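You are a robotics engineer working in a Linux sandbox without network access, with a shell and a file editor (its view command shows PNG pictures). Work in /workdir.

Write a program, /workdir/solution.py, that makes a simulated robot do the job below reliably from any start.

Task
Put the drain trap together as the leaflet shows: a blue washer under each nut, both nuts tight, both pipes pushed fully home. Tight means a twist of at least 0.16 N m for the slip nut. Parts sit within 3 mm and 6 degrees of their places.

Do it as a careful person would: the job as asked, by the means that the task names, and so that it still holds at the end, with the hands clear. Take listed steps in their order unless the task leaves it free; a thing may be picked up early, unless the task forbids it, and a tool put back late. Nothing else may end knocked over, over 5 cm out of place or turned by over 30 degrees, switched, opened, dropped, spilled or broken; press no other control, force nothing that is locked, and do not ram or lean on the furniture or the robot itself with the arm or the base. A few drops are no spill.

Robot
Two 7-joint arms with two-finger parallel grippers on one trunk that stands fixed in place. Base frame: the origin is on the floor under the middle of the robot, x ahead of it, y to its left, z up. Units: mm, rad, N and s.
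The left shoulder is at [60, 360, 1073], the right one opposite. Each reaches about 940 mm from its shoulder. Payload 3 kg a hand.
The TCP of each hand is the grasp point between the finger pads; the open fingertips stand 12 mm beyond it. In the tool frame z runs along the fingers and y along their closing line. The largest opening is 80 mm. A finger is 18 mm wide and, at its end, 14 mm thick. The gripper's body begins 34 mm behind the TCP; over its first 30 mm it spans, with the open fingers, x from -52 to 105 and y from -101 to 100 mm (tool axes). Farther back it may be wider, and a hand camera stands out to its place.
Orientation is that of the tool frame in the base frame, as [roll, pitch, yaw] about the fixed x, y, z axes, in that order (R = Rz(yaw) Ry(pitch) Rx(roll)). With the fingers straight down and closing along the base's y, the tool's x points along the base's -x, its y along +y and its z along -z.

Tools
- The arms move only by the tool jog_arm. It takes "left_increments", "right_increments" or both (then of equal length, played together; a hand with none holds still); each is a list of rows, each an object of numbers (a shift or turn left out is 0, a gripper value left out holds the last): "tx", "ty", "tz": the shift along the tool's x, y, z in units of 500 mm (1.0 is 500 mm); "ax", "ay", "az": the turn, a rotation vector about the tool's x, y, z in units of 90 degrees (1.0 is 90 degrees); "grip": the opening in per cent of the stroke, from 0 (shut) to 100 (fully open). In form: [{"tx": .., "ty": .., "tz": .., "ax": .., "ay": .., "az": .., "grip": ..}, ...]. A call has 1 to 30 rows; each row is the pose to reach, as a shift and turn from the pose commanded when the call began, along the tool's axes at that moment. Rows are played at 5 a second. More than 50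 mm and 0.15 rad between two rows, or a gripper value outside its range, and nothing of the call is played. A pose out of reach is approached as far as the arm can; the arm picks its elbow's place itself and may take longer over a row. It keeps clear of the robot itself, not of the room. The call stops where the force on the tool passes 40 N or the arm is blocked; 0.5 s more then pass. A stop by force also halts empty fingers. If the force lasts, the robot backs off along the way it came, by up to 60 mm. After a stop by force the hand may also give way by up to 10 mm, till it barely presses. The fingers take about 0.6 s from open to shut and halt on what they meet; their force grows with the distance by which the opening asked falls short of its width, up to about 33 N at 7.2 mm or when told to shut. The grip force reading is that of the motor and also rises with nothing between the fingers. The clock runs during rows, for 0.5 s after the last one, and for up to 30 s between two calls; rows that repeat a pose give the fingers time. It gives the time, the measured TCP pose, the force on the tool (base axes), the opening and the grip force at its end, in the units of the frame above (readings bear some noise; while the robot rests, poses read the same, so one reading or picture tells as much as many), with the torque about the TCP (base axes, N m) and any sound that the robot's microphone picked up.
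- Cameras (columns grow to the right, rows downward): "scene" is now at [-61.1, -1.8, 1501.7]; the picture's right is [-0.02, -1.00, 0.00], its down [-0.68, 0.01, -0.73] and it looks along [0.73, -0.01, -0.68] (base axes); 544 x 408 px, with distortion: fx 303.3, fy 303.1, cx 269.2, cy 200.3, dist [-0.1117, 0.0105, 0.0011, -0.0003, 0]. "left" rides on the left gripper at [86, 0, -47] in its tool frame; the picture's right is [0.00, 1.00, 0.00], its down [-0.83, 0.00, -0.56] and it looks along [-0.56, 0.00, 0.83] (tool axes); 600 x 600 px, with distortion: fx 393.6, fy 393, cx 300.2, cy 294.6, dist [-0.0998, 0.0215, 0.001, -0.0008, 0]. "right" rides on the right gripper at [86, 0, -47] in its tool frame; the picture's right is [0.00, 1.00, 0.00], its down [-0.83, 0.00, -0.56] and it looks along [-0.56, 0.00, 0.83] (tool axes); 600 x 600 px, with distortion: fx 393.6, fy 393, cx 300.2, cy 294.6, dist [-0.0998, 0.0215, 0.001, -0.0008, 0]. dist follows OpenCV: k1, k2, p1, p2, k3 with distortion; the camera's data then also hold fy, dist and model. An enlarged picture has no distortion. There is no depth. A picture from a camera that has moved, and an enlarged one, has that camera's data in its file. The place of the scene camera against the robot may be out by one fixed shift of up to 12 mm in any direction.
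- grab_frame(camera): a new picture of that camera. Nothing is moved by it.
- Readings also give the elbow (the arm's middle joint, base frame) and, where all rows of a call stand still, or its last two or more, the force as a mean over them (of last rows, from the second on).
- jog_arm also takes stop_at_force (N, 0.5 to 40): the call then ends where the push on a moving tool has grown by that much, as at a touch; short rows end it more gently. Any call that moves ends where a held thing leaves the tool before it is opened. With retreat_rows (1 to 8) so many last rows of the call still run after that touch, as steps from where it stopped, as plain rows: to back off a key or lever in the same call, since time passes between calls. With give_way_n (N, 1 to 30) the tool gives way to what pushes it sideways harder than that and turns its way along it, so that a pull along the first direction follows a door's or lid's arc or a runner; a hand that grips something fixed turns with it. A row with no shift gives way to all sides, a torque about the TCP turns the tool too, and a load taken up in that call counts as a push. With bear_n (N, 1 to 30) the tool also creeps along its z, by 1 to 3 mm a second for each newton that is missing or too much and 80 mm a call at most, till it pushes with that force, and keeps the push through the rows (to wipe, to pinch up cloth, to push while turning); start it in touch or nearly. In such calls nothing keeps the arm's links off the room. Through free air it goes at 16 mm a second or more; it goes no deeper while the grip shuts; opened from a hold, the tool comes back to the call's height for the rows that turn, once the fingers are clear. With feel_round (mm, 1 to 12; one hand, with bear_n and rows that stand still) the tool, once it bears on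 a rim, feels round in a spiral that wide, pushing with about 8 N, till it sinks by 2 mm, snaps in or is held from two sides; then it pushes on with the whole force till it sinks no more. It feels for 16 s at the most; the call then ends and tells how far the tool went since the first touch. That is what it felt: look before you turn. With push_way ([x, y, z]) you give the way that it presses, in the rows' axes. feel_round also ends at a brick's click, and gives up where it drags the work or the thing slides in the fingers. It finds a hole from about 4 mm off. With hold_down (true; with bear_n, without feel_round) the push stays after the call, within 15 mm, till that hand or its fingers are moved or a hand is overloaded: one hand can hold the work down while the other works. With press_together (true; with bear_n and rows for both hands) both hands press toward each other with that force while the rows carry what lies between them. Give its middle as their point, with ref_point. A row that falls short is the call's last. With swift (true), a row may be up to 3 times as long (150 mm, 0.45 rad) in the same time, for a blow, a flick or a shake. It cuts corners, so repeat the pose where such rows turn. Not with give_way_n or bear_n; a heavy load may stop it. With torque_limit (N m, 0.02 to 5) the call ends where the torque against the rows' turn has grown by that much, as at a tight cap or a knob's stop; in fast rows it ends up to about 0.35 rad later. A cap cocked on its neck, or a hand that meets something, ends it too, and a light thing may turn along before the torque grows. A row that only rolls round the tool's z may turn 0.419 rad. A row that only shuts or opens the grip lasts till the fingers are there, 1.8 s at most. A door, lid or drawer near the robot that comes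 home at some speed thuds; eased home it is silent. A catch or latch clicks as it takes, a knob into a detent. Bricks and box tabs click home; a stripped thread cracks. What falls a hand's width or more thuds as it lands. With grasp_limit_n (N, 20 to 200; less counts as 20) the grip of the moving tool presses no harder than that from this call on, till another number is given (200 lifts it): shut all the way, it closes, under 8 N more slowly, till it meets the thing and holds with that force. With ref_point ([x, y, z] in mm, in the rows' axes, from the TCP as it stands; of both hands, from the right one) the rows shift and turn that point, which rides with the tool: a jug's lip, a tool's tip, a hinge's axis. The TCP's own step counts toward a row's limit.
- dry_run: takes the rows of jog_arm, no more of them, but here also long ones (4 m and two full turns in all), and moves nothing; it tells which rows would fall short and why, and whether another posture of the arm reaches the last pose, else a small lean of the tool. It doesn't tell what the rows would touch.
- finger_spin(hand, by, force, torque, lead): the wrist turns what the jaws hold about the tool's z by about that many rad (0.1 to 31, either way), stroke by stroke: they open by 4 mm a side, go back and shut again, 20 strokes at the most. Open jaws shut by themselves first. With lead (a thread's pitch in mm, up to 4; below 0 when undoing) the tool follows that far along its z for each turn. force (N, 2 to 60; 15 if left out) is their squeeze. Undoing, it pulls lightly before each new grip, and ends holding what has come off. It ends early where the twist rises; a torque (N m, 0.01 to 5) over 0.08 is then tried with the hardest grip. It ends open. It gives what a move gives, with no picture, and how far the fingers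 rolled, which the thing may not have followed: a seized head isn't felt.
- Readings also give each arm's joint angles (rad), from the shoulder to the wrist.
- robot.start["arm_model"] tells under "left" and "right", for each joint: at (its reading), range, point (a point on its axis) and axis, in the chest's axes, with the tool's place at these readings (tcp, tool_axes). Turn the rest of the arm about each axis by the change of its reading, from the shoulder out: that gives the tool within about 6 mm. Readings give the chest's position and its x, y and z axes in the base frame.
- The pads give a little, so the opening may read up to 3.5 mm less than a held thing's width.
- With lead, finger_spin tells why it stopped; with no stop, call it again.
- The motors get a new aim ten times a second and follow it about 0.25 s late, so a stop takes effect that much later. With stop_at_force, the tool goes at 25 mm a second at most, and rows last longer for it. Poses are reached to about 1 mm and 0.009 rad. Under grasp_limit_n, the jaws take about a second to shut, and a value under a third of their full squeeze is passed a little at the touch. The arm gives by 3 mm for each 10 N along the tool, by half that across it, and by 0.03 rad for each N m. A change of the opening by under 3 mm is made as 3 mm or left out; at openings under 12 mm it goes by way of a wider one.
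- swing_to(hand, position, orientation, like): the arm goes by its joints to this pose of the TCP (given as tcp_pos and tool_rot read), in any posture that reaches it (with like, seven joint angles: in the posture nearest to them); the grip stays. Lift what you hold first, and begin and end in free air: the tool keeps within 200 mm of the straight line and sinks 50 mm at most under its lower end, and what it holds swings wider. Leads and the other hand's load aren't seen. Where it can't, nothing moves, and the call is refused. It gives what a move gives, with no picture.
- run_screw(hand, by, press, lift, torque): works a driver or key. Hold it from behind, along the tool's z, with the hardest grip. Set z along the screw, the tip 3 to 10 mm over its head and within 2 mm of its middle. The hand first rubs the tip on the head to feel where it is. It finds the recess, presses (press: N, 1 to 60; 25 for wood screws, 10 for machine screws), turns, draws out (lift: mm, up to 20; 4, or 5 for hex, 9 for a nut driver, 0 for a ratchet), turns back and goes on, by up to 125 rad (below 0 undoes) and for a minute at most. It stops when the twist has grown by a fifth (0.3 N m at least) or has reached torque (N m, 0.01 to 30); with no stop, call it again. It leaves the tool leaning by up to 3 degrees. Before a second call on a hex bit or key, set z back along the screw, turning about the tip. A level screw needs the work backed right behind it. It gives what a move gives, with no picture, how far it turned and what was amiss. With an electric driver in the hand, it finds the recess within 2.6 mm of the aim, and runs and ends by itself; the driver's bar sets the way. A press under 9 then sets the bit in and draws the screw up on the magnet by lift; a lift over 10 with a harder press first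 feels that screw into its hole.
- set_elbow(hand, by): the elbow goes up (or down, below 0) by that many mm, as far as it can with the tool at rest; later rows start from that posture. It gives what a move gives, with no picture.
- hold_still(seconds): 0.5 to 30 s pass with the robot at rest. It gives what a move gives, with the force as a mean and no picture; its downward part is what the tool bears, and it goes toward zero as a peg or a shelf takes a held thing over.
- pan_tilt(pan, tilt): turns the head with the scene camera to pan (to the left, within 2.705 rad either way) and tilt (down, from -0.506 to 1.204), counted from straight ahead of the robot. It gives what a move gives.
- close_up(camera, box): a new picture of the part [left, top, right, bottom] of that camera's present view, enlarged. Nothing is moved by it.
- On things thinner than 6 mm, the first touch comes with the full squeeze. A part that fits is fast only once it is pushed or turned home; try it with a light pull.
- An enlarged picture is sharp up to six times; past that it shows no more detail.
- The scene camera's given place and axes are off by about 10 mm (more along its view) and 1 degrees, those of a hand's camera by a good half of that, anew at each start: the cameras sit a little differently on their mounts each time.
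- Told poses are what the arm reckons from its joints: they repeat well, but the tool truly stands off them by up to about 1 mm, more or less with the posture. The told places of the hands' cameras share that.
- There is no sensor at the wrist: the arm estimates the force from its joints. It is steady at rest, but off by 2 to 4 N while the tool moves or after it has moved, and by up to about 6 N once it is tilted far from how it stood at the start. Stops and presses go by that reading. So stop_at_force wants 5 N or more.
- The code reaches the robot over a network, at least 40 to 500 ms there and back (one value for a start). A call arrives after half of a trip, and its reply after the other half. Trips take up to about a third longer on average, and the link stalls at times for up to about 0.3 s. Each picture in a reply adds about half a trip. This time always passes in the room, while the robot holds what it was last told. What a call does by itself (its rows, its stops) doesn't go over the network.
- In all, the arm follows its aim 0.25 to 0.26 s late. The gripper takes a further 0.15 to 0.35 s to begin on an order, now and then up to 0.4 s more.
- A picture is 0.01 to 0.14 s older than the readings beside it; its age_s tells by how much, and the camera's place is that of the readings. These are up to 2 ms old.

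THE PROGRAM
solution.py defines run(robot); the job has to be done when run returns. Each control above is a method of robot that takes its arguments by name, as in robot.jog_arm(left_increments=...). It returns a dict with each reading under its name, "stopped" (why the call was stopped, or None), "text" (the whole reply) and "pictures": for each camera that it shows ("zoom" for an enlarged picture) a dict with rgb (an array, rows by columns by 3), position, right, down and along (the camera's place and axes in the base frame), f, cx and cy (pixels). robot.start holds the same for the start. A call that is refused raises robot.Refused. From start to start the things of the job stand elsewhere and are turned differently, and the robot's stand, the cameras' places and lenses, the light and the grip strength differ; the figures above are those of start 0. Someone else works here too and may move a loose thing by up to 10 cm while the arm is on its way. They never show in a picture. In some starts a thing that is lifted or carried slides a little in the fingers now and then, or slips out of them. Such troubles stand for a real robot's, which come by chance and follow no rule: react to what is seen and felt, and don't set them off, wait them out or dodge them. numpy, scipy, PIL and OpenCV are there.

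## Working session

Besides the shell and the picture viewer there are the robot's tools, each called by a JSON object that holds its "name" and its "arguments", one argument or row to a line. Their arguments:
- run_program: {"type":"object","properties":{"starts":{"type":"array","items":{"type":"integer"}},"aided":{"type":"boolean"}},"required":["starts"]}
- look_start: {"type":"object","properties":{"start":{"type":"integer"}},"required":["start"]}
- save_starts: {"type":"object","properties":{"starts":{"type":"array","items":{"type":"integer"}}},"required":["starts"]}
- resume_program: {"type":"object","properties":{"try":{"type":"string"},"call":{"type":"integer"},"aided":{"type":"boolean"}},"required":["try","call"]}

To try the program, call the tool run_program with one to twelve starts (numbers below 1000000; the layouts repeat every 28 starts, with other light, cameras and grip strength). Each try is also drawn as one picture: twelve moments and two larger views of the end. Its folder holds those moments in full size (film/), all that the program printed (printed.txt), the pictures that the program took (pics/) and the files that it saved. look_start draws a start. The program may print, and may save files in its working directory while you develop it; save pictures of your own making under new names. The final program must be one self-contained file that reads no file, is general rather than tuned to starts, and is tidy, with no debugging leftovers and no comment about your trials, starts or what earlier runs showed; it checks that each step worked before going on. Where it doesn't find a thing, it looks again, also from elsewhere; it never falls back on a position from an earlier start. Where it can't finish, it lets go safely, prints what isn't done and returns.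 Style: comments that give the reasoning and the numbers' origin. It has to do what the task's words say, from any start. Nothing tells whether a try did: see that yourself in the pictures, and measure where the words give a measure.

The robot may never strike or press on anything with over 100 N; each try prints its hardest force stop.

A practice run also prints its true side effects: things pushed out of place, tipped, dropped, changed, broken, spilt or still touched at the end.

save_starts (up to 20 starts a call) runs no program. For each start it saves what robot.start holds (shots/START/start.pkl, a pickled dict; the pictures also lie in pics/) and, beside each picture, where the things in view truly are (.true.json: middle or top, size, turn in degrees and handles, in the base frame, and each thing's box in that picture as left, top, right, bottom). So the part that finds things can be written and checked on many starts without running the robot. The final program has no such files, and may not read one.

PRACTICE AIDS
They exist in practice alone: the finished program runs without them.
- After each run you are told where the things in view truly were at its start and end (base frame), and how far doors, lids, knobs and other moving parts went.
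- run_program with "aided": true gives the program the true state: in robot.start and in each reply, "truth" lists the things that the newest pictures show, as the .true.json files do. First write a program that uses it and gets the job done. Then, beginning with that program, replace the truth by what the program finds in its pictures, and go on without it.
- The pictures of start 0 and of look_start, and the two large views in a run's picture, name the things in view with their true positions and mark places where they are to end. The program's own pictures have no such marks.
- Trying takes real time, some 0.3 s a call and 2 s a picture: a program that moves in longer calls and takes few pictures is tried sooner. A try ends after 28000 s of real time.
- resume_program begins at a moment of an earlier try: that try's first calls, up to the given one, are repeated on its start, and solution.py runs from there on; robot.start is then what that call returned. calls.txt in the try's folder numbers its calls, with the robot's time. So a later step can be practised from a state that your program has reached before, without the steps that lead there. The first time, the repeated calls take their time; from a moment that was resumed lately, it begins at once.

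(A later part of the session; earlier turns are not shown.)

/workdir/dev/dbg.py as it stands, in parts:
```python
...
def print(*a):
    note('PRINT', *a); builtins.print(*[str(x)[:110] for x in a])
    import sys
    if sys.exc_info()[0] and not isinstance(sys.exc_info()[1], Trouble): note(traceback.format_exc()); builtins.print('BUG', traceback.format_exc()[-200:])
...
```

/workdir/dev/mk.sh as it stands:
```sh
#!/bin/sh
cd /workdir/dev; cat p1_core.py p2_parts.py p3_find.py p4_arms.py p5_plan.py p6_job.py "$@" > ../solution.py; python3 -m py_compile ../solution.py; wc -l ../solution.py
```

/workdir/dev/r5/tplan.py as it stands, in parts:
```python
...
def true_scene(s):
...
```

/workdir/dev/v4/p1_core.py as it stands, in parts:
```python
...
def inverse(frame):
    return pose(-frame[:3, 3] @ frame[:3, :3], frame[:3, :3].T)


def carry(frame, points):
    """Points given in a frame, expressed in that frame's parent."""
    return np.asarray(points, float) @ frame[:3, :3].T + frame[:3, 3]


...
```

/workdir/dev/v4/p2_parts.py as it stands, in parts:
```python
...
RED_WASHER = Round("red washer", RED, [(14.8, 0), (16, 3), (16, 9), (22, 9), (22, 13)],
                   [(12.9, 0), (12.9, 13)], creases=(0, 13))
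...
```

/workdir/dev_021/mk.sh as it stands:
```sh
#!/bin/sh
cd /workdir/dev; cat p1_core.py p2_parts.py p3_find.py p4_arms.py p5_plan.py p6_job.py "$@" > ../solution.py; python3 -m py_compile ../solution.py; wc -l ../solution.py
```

```bash
cd /workdir/dev; cp clean_v4.py ../solution.py; tail -n +8 sim5a.txt; tail -n +10 sim5b.txt; cut -c1-230 ../runs/049_start145/log.txt | grep -v "TRUE \(slip\|trap\|drain\)" | head -120
```

```text
7 bly-20t10/10 bly30t0/0 sly-10t10/10 sly-20t0/0 tly-10t20/20 ory91t21/18 rly0t24/20 159s
8 bly-30t5/5 bly-10t0/0 sry0t20/20 sly0t24/5 tly0t20/20 ory91t21/18 rly-30t5/5 55s
9 bry20t5/5 bly-30t10/10 sry30t5/5 sry10t20/20 tly-20t20/20 ory90t18/15 rly-30t15/15 46s
10 bry20t5/5 bly-20t5/5 sry10t10/10 sly0t21/10 tly90t28/60 ory90t18/15 rly-50t10/10 66s
11 bry20t5/5 bly-40t5/5 sry50t10/10 sry10t20/20 tly-60t20/20 ory90t18/15 rly-30t10/10 42s
12 bry20t5/5 bly-30t10/10 sry10t10/10 sly-20t10/10 tly-10t20/20 ory90t18/15 rly-30t15/15 41s
13 bly-20t10/10 bly-30t0/0 sly-20t10/10 sry40t25/25 tly0t20/20 ory91t21/18 rly0t5/5 43s
23 bry20t5/5 bly-20t5/5 sry170t20/10 sry10t20/20 tly-10t20/20 ory90t18/15 rly0t15/15 79s
24 bly-30t5/5 bly-10t0/0 sly-10t5/5 sly-20t10/10 tly0t20/20 ory91t21/18 rly-20t0/0 38s
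25 bry20t10/10 bly-20t5/5 sry10t10/10 sly-30t5/5 tly-10t20/20 ory90t18/15 rly-20t10/10 47s
26 bry20t5/5 bly-40t15/15 sry10t10/10 sly0t21/10 tly-20t20/20 ory90t18/15 rly-40t10/10 64s
27 bly-30t10/10 bly-30t0/0 sly-10t10/10 sly-30t15/15 tly-10t20/20 ory91t21/18 rake [ -27. -195.    0.] rry40t30/30 67s
  1 558.7 survey/travel/move l  [623.0, 264.5, 1137.9] y-15.1 t0.1 F [0.7, -0.3, -1.5] T [0.0, 0.09, 0.13] E [151.9, 345.9, 1385.9] o 80.0 0.0  
      TRUE flanged tailpiece [793.0, 111.0, 930.0] yaw 85.0 tilt 0 [876.0, 984.0]
      TRUE outlet elbow [792.0, -20.0, 902.0] yaw -90.0 tilt 5 [840.0, 965.0]
      TRUE flange washer [744.0, 99.0, 772.0] yaw -166.0 tilt 37 [750.0, 794.0]
  3 562.3 survey/travel/move r  [623.0, -135.0, 1137.2] y15.2 t0.2 F [-1.6, 0.0, 1.1] T [-0.03, -0.15, 0.01] E [183.0, -324.2, 1374.0] o 80.0 0.1  
  5 565.9 survey/travel/move l  [763.0, 355.8, 1097.4] y-69.7 t0.4 F [0.4, -0.6, -0.8] T [0.09, 0.17, 0.02] E [283.9, 369.9, 1311.2] o 80.0 0.1  
  7 569.5 survey/travel/move r  [763.3, -225.8, 1098.3] y70.1 t0.0 F [-1.0, -0.6, 0.2] T [-0.03, -0.07, 0.01] E [297.0, -344.0, 1297.0] o 80.0 0.1  
find_parts [0, 1, 2, 3] 14s
     red washer [743.93  97.7  771.56] [-0.61  0.07  0.79]
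    fit 0 view 0 outlet_elbow [791.25  22.63 847.03] d [-0.29  2.28  1.38] axis [ 0.15 -4.97] yaw -90.0 share 0.95
STEP 8 fit red washer high real 614
  9 594.2 can_reach/make_room/park/move r  [579.2, -404.5, 1113.2] y-0.0 t0.1 F [-2.0, -1.2, 1.3] T [0.12, -0.13, 0.04] E [107.9, -359.0, 1395.9] o 80.0 0.0  
  11 598.7 take/pick/travel/move l  [791.4, 109.6, 1014.2] y-20.0 t19.7 F [1.4, -0.8, -0.5] T [0.26, 0.37, 0.16] E [292.9, 288.9, 1289.8] o 54.0 0.1  
    fit 1 view 4 tailpiece [792.82 109.76 875.33] d [-0.18 -0.24 -0.27] axis [0.07 0.1 ] yaw -90.0 share 0.87
  13 600.8 fetch/take/pick/move l  [792.0, 110.4, 983.4] y-20.0 t19.7 F [3.2, -1.1, 0.3] T [0.37, 0.51, 0.3] E [301.0, 286.9, 1280.9] o 54.0 0.1  
    fit 2 view 5 tailpiece [788.28 110.58 875.12] d [-4.61  0.72 -0.21] axis [ 0.52 -0.03] yaw -90.0 share 0.81
  15 603.1 fetch/take/pick/feel l {'stop_at_force': 7.0} [787.8, 111.2, 964.0] y-20.0 t19.7 F [2.0, 0.5, 2.2] T [0.07, 0.38, 0.1] E [303.1, 285.8, 1279.0] o 54.0 0.1  
  16 604.4 fetch/take/pick/grip l  [787.5, 111.2, 963.2] y-20.0 t19.7 F [2.7, 1.0, 2.5] T [0.01, 0.43, 0.1] E [303.1, 285.8, 1279.0] o 37.2 23.2  
      TRUE flanged tailpiece [793.0, 110.0, 930.0] yaw 84.0 tilt 0 [876.0, 984.0]
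  17 606.0 take/pick/lift/move l  [787.8, 111.2, 1013.3] y-20.0 t19.7 F [1.7, -0.2, -0.4] T [0.12, 0.28, 0.06] E [291.1, 290.0, 1292.9] o 37.2 23.2  
      TRUE flanged tailpiece [793.0, 110.0, 980.0] yaw 84.0 tilt 0 [926.0, 1034.0]
      TRUE outlet elbow [793.0, -22.0, 901.0] yaw -90.0 tilt 5 [838.0, 964.0]
    fit 3 view 6 tailpiece [789.62 110.81 922.2 ] d [ 0.54  0.26 -3.02] axis [ 2.5  -1.16] yaw -90.0 share 0.46
    fit 4 view 6 tailpiece [797.87 107.65 920.94] d [ 8.79 -2.9  -4.28] axis [-9.48  2.4 ] yaw -90.1 share 0.50
    fit 5 view 6 tailpiece [793.46 108.64 924.16] d [ 4.39 -1.91 -1.06] axis [-0.51  0.56] yaw -90.0 share 0.91
  20 640.9 fetch/rake/travel/move l  [685.3, 51.6, 873.1] y-21.8 t48.3 F [1.7, -1.9, -0.1] T [0.34, 0.13, 0.22] E [215.0, 112.8, 1219.9] o 37.2 22.8  
      TRUE flanged tailpiece [707.0, 50.0, 847.0] yaw 85.0 tilt 30 [788.0, 906.0]
    fit 6 view 7 tailpiece [732.56  50.59 798.79] d [-1.45  0.58  0.58] axis [-27.52  -0.75] yaw -89.7 share 0.99
    fit 7 view 7 red_washer [748.13  98.3  765.82] d [ 0.22  1.04 -0.62] axis [-35.08   3.92] yaw 16.0 share 0.90
  22 644.0 fit/fetch/rake/move l  [684.9, 52.6, 856.3] y-22.1 t49.6 F [0.4, -2.5, -0.8] T [0.49, 0.19, 0.16] E [213.2, 98.1, 1194.0] o 37.2 23.0  
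      TRUE flanged tailpiece [707.0, 50.0, 831.0] yaw 85.0 tilt 31 [772.0, 889.0]
  23 646.0 fit/fetch/rake/feel l {'stop_at_force': 7.0} [685.2, 53.0, 844.5] y-22.3 t49.5 F [2.2, -1.9, -2.1] T [0.36, 0.1, 0.25] E [213.9, 93.0, 1180.9] o 37.2 23.7  
      TRUE flanged tailpiece [707.0, 51.0, 819.0] yaw 85.0 tilt 31 [760.0, 878.0]
  24 651.3 fit/fetch/rake/feel l {'stop_at_force': 11.0} [685.3, 157.7, 844.3] y-21.8 t49.5 F [1.0, -2.5, 0.5] T [0.38, -0.07, 0.12] E [281.0, 199.9, 1253.0] o 37.2 22.7  
      TRUE flanged tailpiece [707.0, 156.0, 819.0] yaw 85.0 tilt 31 [760.0, 878.0]
      TRUE flange washer [754.0, 180.0, 764.0] yaw -177.0 tilt 0 [758.0, 771.0]
  25 653.0 fit/fetch/rake/move l  [685.4, 158.2, 874.0] y-21.8 t49.5 F [0.1, -2.0, 0.5] T [0.24, 0.01, 0.1] E [268.1, 209.1, 1274.9] o 37.2 23.5  
      TRUE flanged tailpiece [708.0, 156.0, 848.0] yaw 85.0 tilt 31 [789.0, 907.0]
    fit 8 view 8 tailpiece [735.   155.83 800.47] d [ 0.87 -0.38 -0.2 ] axis [-29.11   0.32] yaw -90.0 share 0.84
    fit 9 view 8 red_washer [759.35 178.69 765.11] d [ 2.17  0.12 -0.56] axis [-35.08   3.92] yaw 16.0 share 0.23
  28 657.9 insert/lower/travel/move l  [787.6, 111.4, 1043.1] y-19.9 t19.4 F [0.8, -0.2, -1.1] T [0.27, 0.17, 0.01] E [276.1, 266.1, 1298.9] o 37.0 23.2  
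      TRUE flanged tailpiece [793.0, 110.0, 1010.0] yaw 84.0 tilt 0 [956.0, 1064.0]
    fit 10 view 9 tailpiece [792.41 109.34 954.71] d [-0.12  0.1   0.18] axis [0.49 0.04] yaw -89.9 share 0.93
    fit 11 view 9 tailpiece [792.79 109.17 954.25] d [ 0.26 -0.07 -0.29] axis [0.12 0.22] yaw -89.9 share 0.95
    fit 12 view 9 mouth+blue_washer+slip_nut [792.68 107.9  906.12] d [-0.32 -2.1   0.12] axis [0. 0.] yaw 0.0 share 0.62
  30 661.0 fetch/insert/lower/move l  [787.2, 110.2, 1022.8] y-20.0 t19.9 F [0.9, -1.1, 0.1] T [0.33, 0.18, 0.04] E [278.9, 263.1, 1295.0] o 37.0 22.8  
      TRUE flanged tailpiece [793.0, 109.0, 990.0] yaw 84.0 tilt 0 [936.0, 1044.0]
    fit 13 view 10 tailpiece [792.81 108.13 934.43] d [-0.03  0.04 -0.03] axis [0.   0.03] yaw -90.0 share 0.96
    fit 14 view 10 mouth+blue_washer+slip_nut [792.85 107.84 906.37] d [ 0.17 -0.06  0.31] axis [0. 0.] yaw 0.0 share 0.63
  32 663.9 fetch/insert/lower/move l  [787.4, 110.3, 1006.7] y-20.0 t19.9 F [2.0, -1.4, -0.5] T [0.21, 0.18, 0.21] E [282.0, 262.0, 1291.0] o 37.0 23.3  
      TRUE flanged tailpiece [793.0, 109.0, 974.0] yaw 84.0 tilt 0 [920.0, 1028.0]
    fit 15 view 11 tailpiece [792.88 108.25 918.42] d [-0.13  0.01  0.09] axis [0.08 0.03] yaw -90.0 share 0.94
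    fit 16 view 11 tailpiece [793.62 107.98 917.6 ] d [ 0.61 -0.26 -0.73] axis [-0.61  0.29] yaw -90.0 share 0.94
  34 666.3 fetch/insert/lower/move l  [787.5, 110.4, 1004.7] y-20.0 t19.9 F [1.7, -1.4, -0.4] T [0.29, 0.16, 0.2] E [282.9, 261.8, 1291.1] o 37.0 23.2  
      TRUE flanged tailpiece [793.0, 109.0, 972.0] yaw 84.0 tilt 0 [917.0, 1026.0]
  35 672.2 fetch/insert/lower/feel l {'stop_at_force': 11.0} [787.6, 109.9, 963.2] y-20.0 t19.9 F [3.1, -1.3, -0.3] T [0.26, 0.31, 0.16] E [293.0, 257.9, 1277.9] o 37.0 23.1 STOP stopped in row 26 (left hand): the force on the too
      TRUE flanged tailpiece [793.0, 109.0, 930.0] yaw 84.0 tilt 0 [876.0, 984.0]
      TRUE outlet elbow [793.0, -21.0, 902.0] yaw -90.0 tilt 5 [840.0, 965.0]
  36 673.7 fetch/insert/release/grip l  [786.5, 110.3, 963.0] y-20.0 t19.9 F [2.2, -2.1, -0.5] T [0.44, 0.23, 0.13] E [293.0, 257.9, 1277.9] o 70.1 0.0  
      TRUE flanged tailpiece [792.0, 109.0, 930.0] yaw 84.0 tilt 0 [876.0, 984.0]
      TRUE outlet elbow [794.0, -21.0, 902.0] yaw -89.0 tilt 5 [840.0, 965.0]
  37 675.4 insert/release/rise/move l  [786.7, 109.4, 1012.9] y-20.0 t19.9 F [1.5, 0.4, -0.8] T [0.18, 0.23, -0.03] E [281.0, 263.0, 1292.9] o 70.1 0.1  
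    fit 17 view 12 tailpiece [791.62 108.54 875.06] d [-1.46  0.69  0.14] axis [0.05 0.07] yaw -90.0 share 0.85
SEAT True tailpiece high [-0.7  -1.23 -0.7 ] tilt 0.1
PRINT the red washer had to be fetched with the tailpiece
SEAT True tailpiece high [-0.7  -1.23 -0.7 ] tilt 0.1
STEP 38 fit red washer high real 759
PRINT no red washer was found
  39 677.0 _attempt2/attempt/let_go/grip l  [786.7, 109.4, 1013.0] y-20.0 t19.9 F [1.5, 0.4, -0.7] T [0.17, 0.22, -0.01] E [281.0, 263.0, 1292.9] o 80.0 0.1  
  40 678.7 attempt/let_go/rise/move l  [786.5, 109.6, 1062.7] y-20.0 t19.9 F [1.2, 0.0, 0.3] T [0.21, 0.13, 0.04] E [272.2, 269.1, 1303.9] o 80.0 0.0  
  41 681.8 attempt/survey/travel/move l  [622.8, 263.2, 1138.1] y-14.7 t0.2 F [2.0, -0.4, -0.7] T [0.17, 0.38, 0.07] E [150.1, 341.7, 1385.9] o 80.0 0.1  
  43 685.4 attempt/survey/travel/move r  [623.2, -136.5, 1137.8] y14.8 t0.1 F [-1.8, -1.3, 0.5] T [0.14, -0.21, 0.12] E [183.0, -326.9, 1374.0] o 80.0 0.0  
  45 689.0 attempt/survey/travel/move r  [763.2, -225.9, 1098.3] y69.8 t0.2 F [-1.5, 0.2, 0.6] T [-0.08, -0.07, 0.17] E [298.9, -347.9, 1294.9] o 80.0 0.2  
  47 692.6 attempt/survey/travel/move l  [762.0, 354.3, 1098.1] y-69.9 t0.1 F [1.0, -0.8, 0.0] T [0.2, 0.36, -0.01] E [282.2, 341.0, 1311.9] o 80.0 0.0  
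find_parts [13, 14, 15, 16] 13s
     red washer [754.44 178.76 763.49] [-0.01  0.    1.  ]
    fit 18 view 13 outlet_elbow [792.14  22.29 846.95] d [0.68 1.93 2.8 ] axis [ 0.49 -5.21] yaw -89.0 share 0.95
  49 717.7 can_reach/make_room/park/move r  [580.1, -404.4, 1113.8] y0.0 t0.3 F [-0.8, -1.0, 1.2] T [0.13, 0.03, -0.01] E [108.1, -357.0, 1395.9] o 80.0 0.0  
  51 722.7 take/pick/travel/move l  [752.9, 179.3, 826.6] y-16.0 t20.0 F [-0.2, -1.7, -0.6] T [0.21, 0.09, 0.34] E [312.0, 254.0, 1252.0] o 52.1 0.0  
    fit 19 view 17 red_washer [753.91 179.13 756.98] d [-0.52  0.37 -0.01] axis [-0.    0.12] yaw 4.1 share 0.93
  53 724.7 fit/take/pick/move l  [752.0, 179.3, 796.6] y-15.9 t20.0 F [2.5, -1.9, -0.8] T [0.33, 0.18, 0.13] E [322.9, 253.1, 1233.9] o 52.1 0.0  
    fit 20 view 18 red_washer [754.17 178.95 756.99] d [ 0.26 -0.19  0.01] axis [-0.14  0.17] yaw 4.1 share 0.74
  55 726.9 fit/take/pick/feel l {'stop_at_force': 7.0} [752.7, 179.0, 775.9] y-16.0 t20.0 F [1.6, -1.8, 2.0] T [0.27, 0.24, 0.16] E [331.0, 252.9, 1221.0] o 52.1 0.0  
  56 728.2 fit/take/pick/grip l  [752.7, 178.9, 776.0] y-16.0 t20.0 F [1.7, -1.8, 2.1] T [0.27, 0.25, 0.17] E [331.0, 252.9, 1221.0] o 42.8 22.6  
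      TRUE flange washer [754.0, 179.0, 765.0] yaw -177.0 tilt 0 [758.0, 771.0]
  57 729.8 take/pick/lift/move l  [752.8, 179.4, 826.3] y-16.0 t20.0 F [2.1, -0.6, 1.2] T [0.45, 0.28, -0.18] E [311.9, 252.0, 1250.9] o 42.8 23.3  
      TRUE flange washer [754.0, 180.0, 815.0] yaw -177.0 tilt 0 [808.0, 821.0]
    fit 21 view 19 red_washer [754.27 178.95 806.98] d [ 0.02 -0.52 -0.31] axis [-0.12  0.32] yaw 4.1 share 0.77
  60 734.4 insert/lower/travel/move l  [790.2, 109.0, 1042.7] y-19.8 t19.6 F [1.7, -0.7, -2.2] T [0.23, 0.15, 0.13] E [275.0, 252.9, 1295.0] o 42.8 22.8  
      TRUE flange washer [792.0, 109.0, 1031.0] yaw 179.0 tilt 0 [1024.0, 1038.0]
    fit 22 view 20 red_washer [ 791.48  108.65 1023.39] d [-0.08  0.03  0.02] axis [ 0.28 -0.25] yaw 0.3 share 0.71
    fit 23 view 20 tailpiece [791.17 108.76 875.28] d [-0.45  0.22  0.22] axis [ 0.19 -0.03] yaw -90.0 share 0.84
  62 737.0 fit/insert/lower/move l  [790.0, 109.2, 1022.5] y-19.8 t19.6 F [0.8, -0.5, 0.1] T [0.09, 0.08, 0.16] E [277.0, 248.0, 1290.1] o 42.8 22.9  
      TRUE flange washer [791.0, 110.0, 1011.0] yaw 179.0 tilt 0 [1004.0, 1018.0]
    fit 24 view 21 red_washer [ 791.33  108.83 1003.17] d [ 0.06 -0.02 -0.02] axis [ 0.23 -0.19] yaw 0.3 share 0.72
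    fit 25 view 21 tailpiece [791.18 108.83 874.98] d [ 0.01  0.08 -0.3 ] axis [ 0.16 -0.02] yaw -90.0 share 0.87
  64 739.8 fit/insert/lower/move l  [790.2, 110.0, 1006.2] y-19.8 t19.7 F [2.2, -0.6, 0.1] T [0.12, 0.18, 0.07] E [280.2, 246.0, 1285.8] o 42.8 22.9  
      TRUE flange washer [791.0, 110.0, 994.0] yaw 179.0 tilt 0 [988.0, 1001.0]
    fit 26 view 22 red_washer [791.5  109.65 986.86] d [-0.07  0.04 -0.01] axis [ 0.07 -0.13] yaw 0.3 share 0.74
  66 742.1 fit/insert/lower/move l  [790.0, 109.7, 1004.4] y-19.8 t19.6 F [-1.0, -1.3, -1.2] T [0.26, -0.19, 0.09] E [280.2, 246.1, 1284.9] o 42.8 23.5  
      TRUE flange washer [791.0, 110.0, 993.0] yaw 179.0 tilt 0 [986.0, 1000.0]
  67 744.1 fit/insert/lower/feel l {'stop_at_force': 7.0} [789.9, 109.5, 997.5] y-19.8 t19.6 F [2.1, -1.3, 0.0] T [0.25, 0.25, 0.11] E [281.9, 244.9, 1283.0] o 42.8 22.5 STOP stopped in row 6 (left hand): the force on the tool cha
      TRUE outlet elbow [794.0, -21.0, 902.0] yaw -90.0 tilt 5 [840.0, 965.0]
      TRUE flange washer [791.0, 110.0, 986.0] yaw 179.0 tilt 0 [979.0, 993.0]
  68 745.3 fit/insert/release/grip l  [789.9, 109.5, 997.5] y-19.8 t19.6 F [2.2, -1.3, 0.0] T [0.27, 0.24, 0.13] E [281.9, 244.9, 1283.0] o 75.6 0.0  
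      TRUE flange washer [792.0, 109.0, 982.0] yaw 179.0 tilt 0 [975.0, 988.0]
  69 747.0 insert/release/rise/move l  [790.2, 108.8, 1047.8] y-19.8 t19.6 F [1.9, -0.5, -0.9] T [0.2, 0.19, 0.05] E [272.9, 250.9, 1295.1] o 75.6 0.0  
    fit 27 view 23 red_washer [791.3  108.65 974.15] d [ 0.13 -0.51 -4.01] axis [ 0.25 -0.01] yaw 0.3 share 0.98
SEAT True red washer high [ 0.15 -0.15  0.17] tilt 0.1
STEP 70 align outlet elbow low real 833
  71 751.8 can_reach/make_room/park/move l  [581.2, 405.8, 1112.1] y-0.2 t0.1 F [0.0, 1.1, 1.6] T [0.08, -0.06, 0.12] E [109.0, 380.9, 1395.2] o 79.6 0.1  
  73 757.0 attempt/align/travel/move r  [795.1, -48.2, 991.3] y90.9 t20.3 F [-1.5, -1.1, 0.5] T [0.22, -0.12, -0.02] E [354.0, -302.2, 1203.0] o 61.9 0.2  
    fit 28 view 24 outlet_elbow [793.43  21.68 846.73] d [-1.07  1.32  1.07] axis [-0.15 -4.4 ] yaw -89.6 share 0.94
  75 759.9 let_go/grip r  [795.1, -48.3, 991.4] y90.9 t20.3 F [-1.5, -1.1, 0.5] T [0.21, -0.12, -0.02] E [354.0, -302.2, 1203.0] o 72.0 0.0  
  76 761.5 let_go/rise/move r  [794.7, -48.2, 1041.1] y90.9 t20.3 F [-1.3, -0.4, 0.2] T [0.04, -0.21, -0.05] E [351.1, -297.0, 1207.9] o 72.0 0.0  
  77 766.4 park/move r  [579.8, -404.4, 1112.8] y-0.1 t0.1 F [-2.2, 0.3, 1.2] T [0.0, -0.15, 0.16] E [108.0, -357.9, 1396.0] o 80.0 0.1  
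PRINT The trap is together.
END real 845 cpu 98
```

```bash
cd /workdir/dev; export OMP_NUM_THREADS=1; rm -rf r5; cp tsim.py tplan.py util.py v4/; ln -sfn /workdir/shots /workdir/dev/shots; (cd v4; python tsim.py 1 27 > ../sim4a.txt 2>&1 &  python tsim.py 2 6 > ../sim4b.txt 2>&1; wait); cat sim4a.txt sim4b.txt; python - <<'E'
exec(open('tplan.py').read().split("if __name__")[0])
for s in (1,2,6,27):
    sc,arms=true_scene(s); print(s,sc.bench[:3,3],[carry(inverse(sc.bench),p.middle) for p in sc.loose if p.kind is RED_WASHER])
E
```

```text
1 bly-30t10/10 bly-20t10/10 sly10t10/10 sly-30t20/20 tly-10t20/20 ory91t21/18 rake [ -27. -225.    0.] rry30t30/30 66s
27 bly-30t10/10 bly-30t0/0 sly-10t10/10 sly-30t15/15 tly-10t20/20 ory91t21/18 rake [ -27. -195.    0.] rry40t30/30 61s
2 bly-20t10/10 bly-30t0/0 sly-10t10/10 sly0t20/20 tly30t10/10 ory91t21/18 rake [   0. -255.    0.] rry30t30/30 63s
6 bry30t0/0 bry20t5/5 sry0t24/5 sry0t15/15 tly-10t20/20 ory90t18/15 rake [  0. -45.   0.] rry0t15/15 68s
1 [793.  65. 758.] [array([ 95. , -21. ,   6.3])]
2 [793.  65. 758.] [array([86. ,  7. ,  6.3])]
6 [793. -85. 758.] [array([  92. , -175. ,    6.3])]
27 [793.  65. 758.] [array([ 84. , -40. ,   6.3])]
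```

```bash
cd /workdir/dev; rm -f shots; ./mk.sh; awk 'length>120' ../solution.py; cp ../solution.py clean_v5.py; diff clean_v4.py clean_v5.py; python -m pyflakes ../solution.py 2>&1 | head
```

```text
2045 ../solution.py
769a770
> FOREARM_ASIDE = 75.0  # in the head camera's pictures the forearm's end stands out 130 mm from the wrist's middle
842c843,846
<         """The wrist stands beside the tool's axis, on the shoulder's side when the arm is stretched."""
---
>         """The wrist's middle, and that of the forearm's end, which holds it from the robot's inner side.
> 
>         The wrist stands beside the tool's axis, on the shoulder's side when the arm is stretched.
>         """
846c850,852
<         return back + self.wrist_aside * unit(home - (home @ way) * way)
---
>         home = unit(home - (home @ way) * way)
>         middle = back + self.wrist_aside * home
>         return middle, middle + self.side * FOREARM_ASIDE * np.cross(home, way)
850c856
<         return self.length - np.linalg.norm(self.wrist(tool) - self.shoulder)
---
>         return self.length - np.linalg.norm(self.wrist(tool)[0] - self.shoulder)
1107c1113
<                                   free(carry_each(tools, HAND)).min(1) - 3, free(wrists) - WRIST_RADIUS])
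---
>                                   free(carry_each(tools, HAND)).min(1) - 3, free(wrists).min(1) - WRIST_RADIUS])
1328,1329c1334,1335
< def rake_pose(scene, arm, pipe, hold, ring, shift):
<     """The best pose of the tool in which a held pipe can draw a ring along by the shift, or None.
---
> def rake_stands(scene, pipe, ring, way):
>     """Poses of a pipe from which it takes a ring along that way, each after its cost.
1333a1340
>     A tilted ring offers no such hole: it is pushed from behind, 4 mm over the floor.
1335,1339c1342,1361
<     chord = np.sqrt(PIPE_END ** 2 - min(ring.kind.bore, PIPE_END - 1.5) ** 2)  # from the pipe's axis
<     hole, along, found = ring.middle + Z * ring.kind.height / 2, np.linspace(0, 1, 8)[:, None] * shift, []
<     for heading, slant, lead in grid(range(0, 360, 20), (20, 30, 40, 50), (0, 4)):
<         axes = about(Z, heading) @ about(Y, slant)
<         frames = np.array(spun(pose(hole + lead * unit(shift) - chord * axes[:, 0], axes)))
---
>     if abs(ring.frame[2, 2]) > 0.95:
>         chord = np.sqrt(PIPE_END ** 2 - min(ring.kind.bore, PIPE_END - 1.5) ** 2)  # from the pipe's axis
>         hole = ring.middle + Z * ring.kind.height / 2
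>         for heading, slant, lead in grid(range(0, 360, 20), (20, 30, 40, 50), (0, 4)):
>             axes = about(Z, heading) @ about(Y, slant)
>             yield abs(slant - 30) / 20 + lead / 2, pose(hole + lead * way - chord * axes[:, 0], axes)
>     else:
>         behind = ring.middle - way * (ring.kind.radius + pipe.radius + 4) - Z * (scene.over_floor(ring.middle) - 4)
>         for heading, slant, aside in grid(range(0, 360, 30), (10, 20, 30), span(10, 10)):
>             foot = behind + aside * np.cross(Z, way) + Z * pipe.radius * np.sin(np.radians(slant))
>             frame = pose(foot, about(Z, heading) @ about(Y, slant))
>             if ring.distance(carry(frame, pipe.skin)).min() > 1:
>                 yield slant / 20 + abs(aside) / 10, frame
> 
> 
> def rake_pose(scene, arm, pipe, hold, ring, shift):
>     """The best pose of the tool in which a held pipe can draw a ring along by the shift, or None."""
>     along, found = np.linspace(0, 1, 8)[:, None] * shift, []
>     for cost, stand in rake_stands(scene, pipe, ring, unit(shift)):
>         frames = np.array(spun(stand))
1347c1369
<                 found.append((each[i] + abs(slant - 30) / 20 + lead / 2 + 20 / room, tools[0]))
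---
>                 found.append((cost + each[i] + 20 / room, tools[0]))
1401a1424
>         self.fetched = None  # the ring that a pipe was last borrowed for: once is enough between two surveys
1458c1481
<         for ahead, aside, above, yaw in places[bool(views):] if wanted else []:
---
>         for ahead, aside, above, yaw in places[bool(views):]:
1466a1490,1493
>         top = self.scene.stacks["low"][-1]
>         for view in views if top.kind is ELBOW else []:  # whatever went wrong may have swung it round
>             if self.look_at_elbow(view, top):
>                 break
1520c1547
<     def look_at_elbow(self, arm, elbow):
---
>     def look_at_elbow(self, view, elbow):
1522,1526c1549,1557
<         view, seat, rim = arm.look(), self.scene.seat(ELBOW, "low"), SOCKET * Z
<         frames = [seat @ turned(pose(), about(Z, self.swing(elbow) + more) @ about(Y, tip), rim)
<                   for more in span(30, 1) for tip in (1, 3.5)]
<         elbow.frame = search(view, outline([elbow], self.scene.parts), frames, grid(*3 * [span(1.5, 1.5)]), 3.0)
<         return self.measure([view], [elbow], 1, 3)
---
>         before, seat, rim = elbow.frame, self.scene.seat(ELBOW, "low"), SOCKET * Z
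>         for swings in (self.swing(elbow) + span(30, 1), span(180, 2)):
>             frames = [seat @ turned(pose(), about(Z, swing) @ about(Y, tip), rim)
>                       for swing in swings for tip in (1, 3.5)]
>             elbow.frame = search(view, outline([elbow], self.scene.parts), frames, grid(*3 * [span(1.5, 1.5)]), 3.0)
>             if self.measure([view], [elbow], 1, 3):
>                 return True
>         elbow.frame = before
>         return False
1802a1834
>         room = min(3, self.scene.distance(skin, [ring]).min() - 1)  # it may slide along a wall that it lies against
1805c1837
<             if (self.scene.distance(skin + np.linspace(0.1, 1, 15)[:, None, None] * pull, [ring]).min() > 3
---
>             if (self.scene.distance(skin + np.linspace(0.1, 1, 15)[:, None, None] * pull, [ring]).min() > room
1831c1863
<             before, ring.frame = ring.frame, search(view, ring.kind.edges, [ring.frame], shifts, 3.0)
---
>             ring.frame = search(view, ring.kind.edges, [ring.frame], shifts, 3.0)
1833c1865,1866
<                 ring.frame = before
---
>                 self.scene.loose.remove(ring)  # it has rolled or tipped, and is looked for when its turn comes
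>                 return
1851c1884,1885
<             if kind not in PIPES.values() and not any(self.reachable(part, which, spare) for part in parts):
---
>             if not (kind in PIPES.values()
>                     or any(part is self.fetched or self.reachable(part, which, spare) for part in parts)):
1873c1907,1908
<         if not (self.look_at_elbow(arm, part) if kind is ELBOW else self.measure([arm.look()], [part], 3, 4)):
---
>         view = arm.look()
>         if not (self.look_at_elbow(view, part) if kind is ELBOW else self.measure([view], [part], 3, 4)):
1881c1916
<         scene = self.scene
---
>         scene, self.fetched = self.scene, ring
1893,1894c1928,1930
<                 raise Askew(f"the {ring.kind.name} had to be fetched with the {PIPES[side].name}")
<             self.put_back()
---
>             else:
>                 self.put_back()
>             raise Askew(f"the {ring.kind.name} had to be fetched with the {PIPES[side].name}")
1950,1951c1986,1989
<         cost, arm, hold = min(ways, key=first_item)
<         if cost == np.inf:
---
>         for cost, arm, hold in sorted(ways, key=first_item):
>             if cost < np.inf and self.can_reach(arm, over(elbow.frame @ hold), elbow.frame @ hold):
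>                 break
>         else:
1955c1993
<             if not self.look_at_elbow(arm, elbow):
---
>             if not self.look_at_elbow(arm.look(), elbow):
python3.13: No module named pyflakes
```

{"name": "run_program", "arguments": {
  "starts": [174,169,170,167,161,162,156,160,157,175,150,173]
}}

```text
start 174: the program ran to its end; ended at 679 s after 248 calls; force stops 0; side effects: none; picture: runs/050_start174/film.png
truly, at the start (base frame, mm): slip washer middle [668.0, 25.0, 770.0], turned -90.0 degrees; slip washer middle [668.0, -195.0, 770.0], turned -90.0 degrees; flanged tailpiece middle [767.0, 212.0, 794.0], turned 89.0 degrees; outlet elbow middle [813.0, -285.0, 815.0], turned -90.0 degrees; flange washer middle [885.0, -260.0, 764.0], turned -25.0 degrees; slip nut middle [582.0, -108.0, 763.0], turned -107.0 degrees; slip nut middle [742.0, -299.0, 768.0], turned -23.0 degrees; trap bend middle [793.0, -85.0, 832.0], turned -90.0 degrees; trap board middle [743.0, -85.0, 789.0], turned -90.0 degrees
truly, at the end (base frame, mm): slip washer middle [794.0, -39.0, 907.0], turned -110.0 degrees; slip washer middle [794.0, -130.0, 877.0], turned -79.0 degrees; flanged tailpiece middle [794.0, -39.0, 930.0], turned 72.0 degrees; outlet elbow middle [794.0, -170.0, 902.0], turned -90.0 degrees; flange washer middle [793.0, -39.0, 982.0], turned -22.0 degrees; slip nut middle [793.0, -130.0, 875.0], turned -62.0 degrees; slip nut middle [793.0, -40.0, 905.0], turned -1.0 degrees
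The trap is together.

start 169: the program ran to its end; ended at 929 s after 376 calls; force stops 0; side effects: none; picture: runs/050_start169/film.png
truly, at the start (base frame, mm): slip washer middle [668.0, 175.0, 770.0], turned -90.0 degrees; slip washer middle [668.0, -45.0, 770.0], turned -90.0 degrees; flanged tailpiece middle [743.0, 225.0, 812.0], turned 0.0 degrees; outlet elbow middle [813.0, -135.0, 815.0], turned -90.0 degrees; flange washer middle [888.0, 44.0, 764.0], turned 177.0 degrees; slip nut middle [694.0, 107.0, 768.0], turned 93.0 degrees; slip nut middle [715.0, -160.0, 768.0], turned 34.0 degrees
truly, at the end (base frame, mm): flanged tailpiece middle [793.0, 110.0, 930.0], turned -8.0 degrees; outlet elbow middle [793.0, -21.0, 902.0], turned -90.0 degrees; flange washer middle [794.0, 110.0, 982.0], turned -163.0 degrees; slip nut middle [793.0, 20.0, 875.0], turned 46.0 degrees; slip nut middle [794.0, 110.0, 905.0], turned 56.0 degrees
the outlet elbow does not go down at the low mouth
the right hand did not get through: stopped in row 5 (right hand): the held thing left the tool; the commanded pose is now the measured one
the red washer has slid to the fingertips
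The trap is together.

start 170: the program ran to its end; ended at 674 s after 287 calls; force stops 0; side effects: none; picture: runs/050_start170/film.png
truly, at the start (base frame, mm): slip washer middle [668.0, 175.0, 770.0], turned -90.0 degrees; slip washer middle [668.0, -45.0, 770.0], turned -90.0 degrees; flanged tailpiece middle [839.0, 209.0, 812.0], turned 70.0 degrees; outlet elbow middle [813.0, -135.0, 815.0], turned -90.0 degrees; slip nut middle [624.0, 244.0, 768.0], turned 82.0 degrees; slip nut middle [737.0, -113.0, 768.0], turned -88.0 degrees; trap bend middle [793.0, 65.0, 832.0], turned -90.0 degrees; trap board middle [743.0, 65.0, 789.0], turned -90.0 degrees
truly, at the end (base frame, mm): slip washer middle [792.0, 19.0, 877.0], turned -129.0 degrees; slip washer middle [794.0, 110.0, 907.0], turned -87.0 degrees; flanged tailpiece middle [794.0, 110.0, 930.0], turned 108.0 degrees; outlet elbow middle [792.0, -21.0, 902.0], turned -91.0 degrees; flange washer middle [794.0, 110.0, 982.0], turned 9.0 degrees; slip nut middle [793.0, 20.0, 875.0], turned 42.0 degrees; slip nut middle [793.0, 110.0, 905.0], turned -111.0 degrees
the left hand did not get through: stopped in row 10 (left hand): the held thing left the tool; the commanded pose is now the measured one
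The trap is together.

start 167: the program ran to its end; ended at 690 s after 263 calls; force stops 0; side effects: none; picture: runs/050_start167/film.png
truly, at the start (base frame, mm): slip washer middle [668.0, 175.0, 770.0], turned -90.0 degrees; slip washer middle [668.0, -45.0, 770.0], turned -90.0 degrees; flanged tailpiece middle [737.0, 293.0, 812.0], turned 0.0 degrees; outlet elbow middle [813.0, -135.0, 815.0], turned -90.0 degrees; flange washer middle [877.0, 25.0, 764.0], turned -15.0 degrees; slip nut middle [619.0, 285.0, 768.0], turned 78.0 degrees; slip nut middle [722.0, -122.0, 768.0], turned 81.0 degrees; trap bend middle [793.0, 65.0, 832.0], turned -90.0 degrees; trap board middle [743.0, 65.0, 789.0], turned -90.0 degrees
truly, at the end (base frame, mm): slip washer middle [794.0, 110.0, 907.0], turned -88.0 degrees; slip washer middle [793.0, 20.0, 877.0], turned -111.0 degrees; flanged tailpiece middle [794.0, 110.0, 930.0], turned -18.0 degrees; outlet elbow middle [793.0, -20.0, 902.0], turned -90.0 degrees; flange washer middle [794.0, 109.0, 982.0], turned -33.0 degrees; slip nut middle [793.0, 20.0, 875.0], turned 35.0 degrees; slip nut middle [793.0, 110.0, 905.0], turned 79.0 degrees
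The trap is together.

start 161: the program ran to its end; ended at 639 s after 280 calls; force stops 0; side effects: none; picture: runs/050_start161/film.png
truly, at the start (base frame, mm): slip washer middle [668.0, 125.0, 770.0], turned -90.0 degrees; slip washer middle [668.0, -95.0, 770.0], turned -90.0 degrees; flanged tailpiece middle [792.0, 303.0, 794.0], turned -34.0 degrees; outlet elbow middle [813.0, -185.0, 815.0], turned -90.0 degrees; flange washer middle [600.0, 221.0, 764.0], turned 73.0 degrees; slip nut middle [882.0, 103.0, 768.0], turned 98.0 degrees; slip nut middle [747.0, -159.0, 768.0], turned -5.0 degrees; trap bend middle [793.0, 15.0, 832.0], turned -90.0 degrees
truly, at the end (base frame, mm): slip washer middle [793.0, -30.0, 877.0], turned -95.0 degrees; slip washer middle [794.0, 60.0, 907.0], turned -74.0 degrees; flanged tailpiece middle [794.0, 61.0, 930.0], turned -45.0 degrees; outlet elbow middle [793.0, -70.0, 902.0], turned -91.0 degrees; flange washer middle [794.0, 61.0, 982.0], turned 64.0 degrees; slip nut middle [793.0, 60.0, 905.0], turned 82.0 degrees; slip nut middle [793.0, -30.0, 875.0], turned 20.0 degrees
the slip nut had to be fetched with the tailpiece
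The trap is together.

start 162: the program ran to its end; ended at 660 s after 255 calls; force stops 0; side effects: none; picture: runs/050_start162/film.png
truly, at the start (base frame, mm): slip washer middle [668.0, 25.0, 770.0], turned -90.0 degrees; slip washer middle [668.0, -195.0, 770.0], turned -90.0 degrees; flanged tailpiece middle [768.0, 83.0, 812.0], turned 79.0 degrees; outlet elbow middle [813.0, -285.0, 815.0], turned -90.0 degrees; flange washer middle [579.0, -109.0, 754.0], turned -54.0 degrees; slip nut middle [602.0, 129.0, 768.0], turned 165.0 degrees; slip nut middle [741.0, -222.0, 768.0], turned 12.0 degrees; trap bend middle [793.0, -85.0, 832.0], turned -90.0 degrees; trap board middle [743.0, -85.0, 789.0], turned -90.0 degrees
truly, at the end (base frame, mm): slip washer middle [794.0, -40.0, 907.0], turned -105.0 degrees; slip washer middle [792.0, -130.0, 877.0], turned -75.0 degrees; flanged tailpiece middle [794.0, -39.0, 930.0], turned 65.0 degrees; outlet elbow middle [792.0, -170.0, 902.0], turned -90.0 degrees; flange washer middle [794.0, -39.0, 982.0], turned 164.0 degrees; slip nut middle [793.0, -130.0, 875.0], turned 163.0 degrees; slip nut middle [794.0, -40.0, 905.0], turned 32.0 degrees
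the slip nut is no longer where it was seen
The trap is together.

start 156: the program ran to its end; ended at 563 s after 248 calls; force stops 0; side effects: none; picture: runs/050_start156/film.png
truly, at the start (base frame, mm): slip washer middle [668.0, 25.0, 770.0], turned -90.0 degrees; slip washer middle [668.0, -195.0, 770.0], turned -90.0 degrees; flanged tailpiece middle [741.0, 252.0, 761.0], turned 175.0 degrees; outlet elbow middle [813.0, -285.0, 815.0], turned -90.0 degrees; flange washer middle [645.0, 94.0, 764.0], turned -155.0 degrees; slip nut middle [581.0, 6.0, 763.0], turned 20.0 degrees; slip nut middle [706.0, -290.0, 768.0], turned -4.0 degrees; trap bend middle [793.0, -85.0, 832.0], turned -90.0 degrees; trap board middle [743.0, -85.0, 789.0], turned -90.0 degrees
truly, at the end (base frame, mm): slip washer middle [793.0, -39.0, 907.0], turned -48.0 degrees; slip washer middle [793.0, -130.0, 877.0], turned -74.0 degrees; flanged tailpiece middle [793.0, -39.0, 930.0], turned 5.0 degrees; outlet elbow middle [793.0, -170.0, 902.0], turned -90.0 degrees; flange washer middle [793.0, -39.0, 982.0], turned -175.0 degrees; slip nut middle [793.0, -40.0, 905.0], turned 162.0 degrees; slip nut middle [793.0, -130.0, 875.0], turned 41.0 degrees
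The trap is together.

start 160: the program ran to its end; ended at 590 s after 254 calls; force stops 0; side effects: none; picture: runs/050_start160/film.png
truly, at the start (base frame, mm): slip washer middle [668.0, 25.0, 770.0], turned -90.0 degrees; slip washer middle [668.0, -195.0, 770.0], turned -90.0 degrees; flanged tailpiece middle [722.0, 203.0, 794.0], turned -166.0 degrees; outlet elbow middle [813.0, -285.0, 815.0], turned -90.0 degrees; flange washer middle [628.0, -96.0, 764.0], turned -80.0 degrees; slip nut middle [619.0, 105.0, 768.0], turned 104.0 degrees; slip nut middle [732.0, -274.0, 768.0], turned 9.0 degrees; trap bend middle [793.0, -85.0, 832.0], turned -90.0 degrees; trap board middle [743.0, -85.0, 789.0], turned -90.0 degrees
truly, at the end (base frame, mm): flanged tailpiece middle [793.0, -40.0, 930.0], turned -179.0 degrees; outlet elbow middle [793.0, -171.0, 902.0], turned -90.0 degrees; flange washer middle [794.0, -40.0, 982.0], turned -91.0 degrees; slip nut middle [793.0, -130.0, 875.0], turned 111.0 degrees; slip nut middle [793.0, -40.0, 905.0], turned 18.0 degrees
the red washer is no longer where it was seen
The trap is together.

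start 157: the program ran to its end; ended at 710 s after 248 calls; force stops 0; side effects: none; picture: runs/050_start157/film.png
truly, at the start (base frame, mm): slip washer middle [668.0, 125.0, 770.0], turned -90.0 degrees; slip washer middle [668.0, -95.0, 770.0], turned -90.0 degrees; flanged tailpiece middle [794.0, 303.0, 794.0], turned 106.0 degrees; outlet elbow middle [813.0, -185.0, 815.0], turned -90.0 degrees; flange washer middle [578.0, -110.0, 754.0], turned -52.0 degrees; slip nut middle [582.0, 225.0, 763.0], turned -67.0 degrees; slip nut middle [730.0, -198.0, 768.0], turned 124.0 degrees; trap bend middle [793.0, 15.0, 832.0], turned -90.0 degrees; trap board middle [743.0, 15.0, 789.0], turned -90.0 degrees
truly, at the end (base frame, mm): slip washer middle [794.0, 60.0, 907.0], turned -92.0 degrees; slip washer middle [793.0, -30.0, 877.0], turned -90.0 degrees; flanged tailpiece middle [793.0, 61.0, 930.0], turned 89.0 degrees; outlet elbow middle [792.0, -71.0, 902.0], turned -90.0 degrees; flange washer middle [793.0, 60.0, 982.0], turned 109.0 degrees; slip nut middle [793.0, 60.0, 905.0], turned 173.0 degrees; slip nut middle [793.0, -30.0, 875.0], turned 150.0 degrees
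The trap is together.

start 175: the program ran to its end; ended at 695 s after 269 calls; force stops 0; side effects: none; picture: runs/050_start175/film.png
truly, at the start (base frame, mm): slip washer middle [668.0, 175.0, 770.0], turned -90.0 degrees; slip washer middle [668.0, -45.0, 770.0], turned -90.0 degrees; flanged tailpiece middle [852.0, 272.0, 812.0], turned 83.0 degrees; outlet elbow middle [813.0, -135.0, 815.0], turned -90.0 degrees; flange washer middle [580.0, 140.0, 755.0], turned 79.0 degrees; slip nut middle [678.0, 275.0, 768.0], turned -90.0 degrees; slip nut middle [689.0, 29.0, 768.0], turned 169.0 degrees; trap bend middle [793.0, 65.0, 832.0], turned -90.0 degrees; trap board middle [743.0, 65.0, 789.0], turned -90.0 degrees
truly, at the end (base frame, mm): slip washer middle [793.0, 20.0, 877.0], turned -119.0 degrees; slip washer middle [793.0, 111.0, 907.0], turned -135.0 degrees; flanged tailpiece middle [794.0, 111.0, 930.0], turned 70.0 degrees; outlet elbow middle [793.0, -20.0, 902.0], turned -90.0 degrees; flange washer middle [794.0, 110.0, 982.0], turned -44.0 degrees; slip nut middle [793.0, 20.0, 875.0], turned -134.0 degrees; slip nut middle [793.0, 110.0, 905.0], turned 176.0 degrees
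the slip nut is no longer where it was seen
The trap is together.

start 150: the program ran to its end; ended at 598 s after 258 calls; force stops 0; side effects: none; picture: runs/050_start150/film.png
truly, at the start (base frame, mm): slip washer middle [668.0, 125.0, 770.0], turned -90.0 degrees; slip washer middle [668.0, -95.0, 770.0], turned -90.0 degrees; flanged tailpiece middle [796.0, 343.0, 761.0], turned 169.0 degrees; outlet elbow middle [813.0, -185.0, 815.0], turned -90.0 degrees; flange washer middle [602.0, -186.0, 764.0], turned -23.0 degrees; slip nut middle [584.0, 130.0, 764.0], turned -87.0 degrees; slip nut middle [678.0, -195.0, 768.0], turned -90.0 degrees; trap bend middle [793.0, 15.0, 832.0], turned -90.0 degrees; trap board middle [743.0, 15.0, 789.0], turned -90.0 degrees
truly, at the end (base frame, mm): slip washer middle [793.0, 60.0, 907.0], turned -90.0 degrees; slip washer middle [793.0, -30.0, 877.0], turned -92.0 degrees; flanged tailpiece middle [793.0, 61.0, 930.0], turned -4.0 degrees; outlet elbow middle [793.0, -70.0, 902.0], turned -90.0 degrees; flange washer middle [792.0, 61.0, 982.0], turned 5.0 degrees; slip nut middle [793.0, 60.0, 905.0], turned 146.0 degrees; slip nut middle [793.0, -30.0, 875.0], turned -65.0 degrees
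The trap is together.

start 173: the program ran to its end; ended at 617 s after 257 calls; force stops 0; side effects: none; picture: runs/050_start173/film.png
truly, at the start (base frame, mm): slip washer middle [668.0, 175.0, 770.0], turned -90.0 degrees; slip washer middle [668.0, -45.0, 770.0], turned -90.0 degrees; flanged tailpiece middle [748.0, 211.0, 812.0], turned 96.0 degrees; outlet elbow middle [813.0, -135.0, 815.0], turned -90.0 degrees; flange washer middle [684.0, 74.0, 764.0], turned -147.0 degrees; slip nut middle [583.0, 166.0, 764.0], turned 111.0 degrees; slip nut middle [701.0, -142.0, 768.0], turned -81.0 degrees; trap bend middle [793.0, 65.0, 832.0], turned -90.0 degrees; trap board middle [743.0, 65.0, 789.0], turned -90.0 degrees
truly, at the end (base frame, mm): slip washer middle [793.0, 20.0, 877.0], turned -121.0 degrees; slip washer middle [793.0, 110.0, 907.0], turned -92.0 degrees; flanged tailpiece middle [794.0, 111.0, 930.0], turned 85.0 degrees; outlet elbow middle [793.0, -20.0, 902.0], turned -90.0 degrees; flange washer middle [794.0, 111.0, 982.0], turned -144.0 degrees; slip nut middle [793.0, 110.0, 905.0], turned 157.0 degrees; slip nut middle [793.0, 20.0, 875.0], turned -96.0 degrees
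The trap is together.
```

```bash
cd /workdir; cmp solution.py dev/clean_v5.py && echo same
```

```text
same
```

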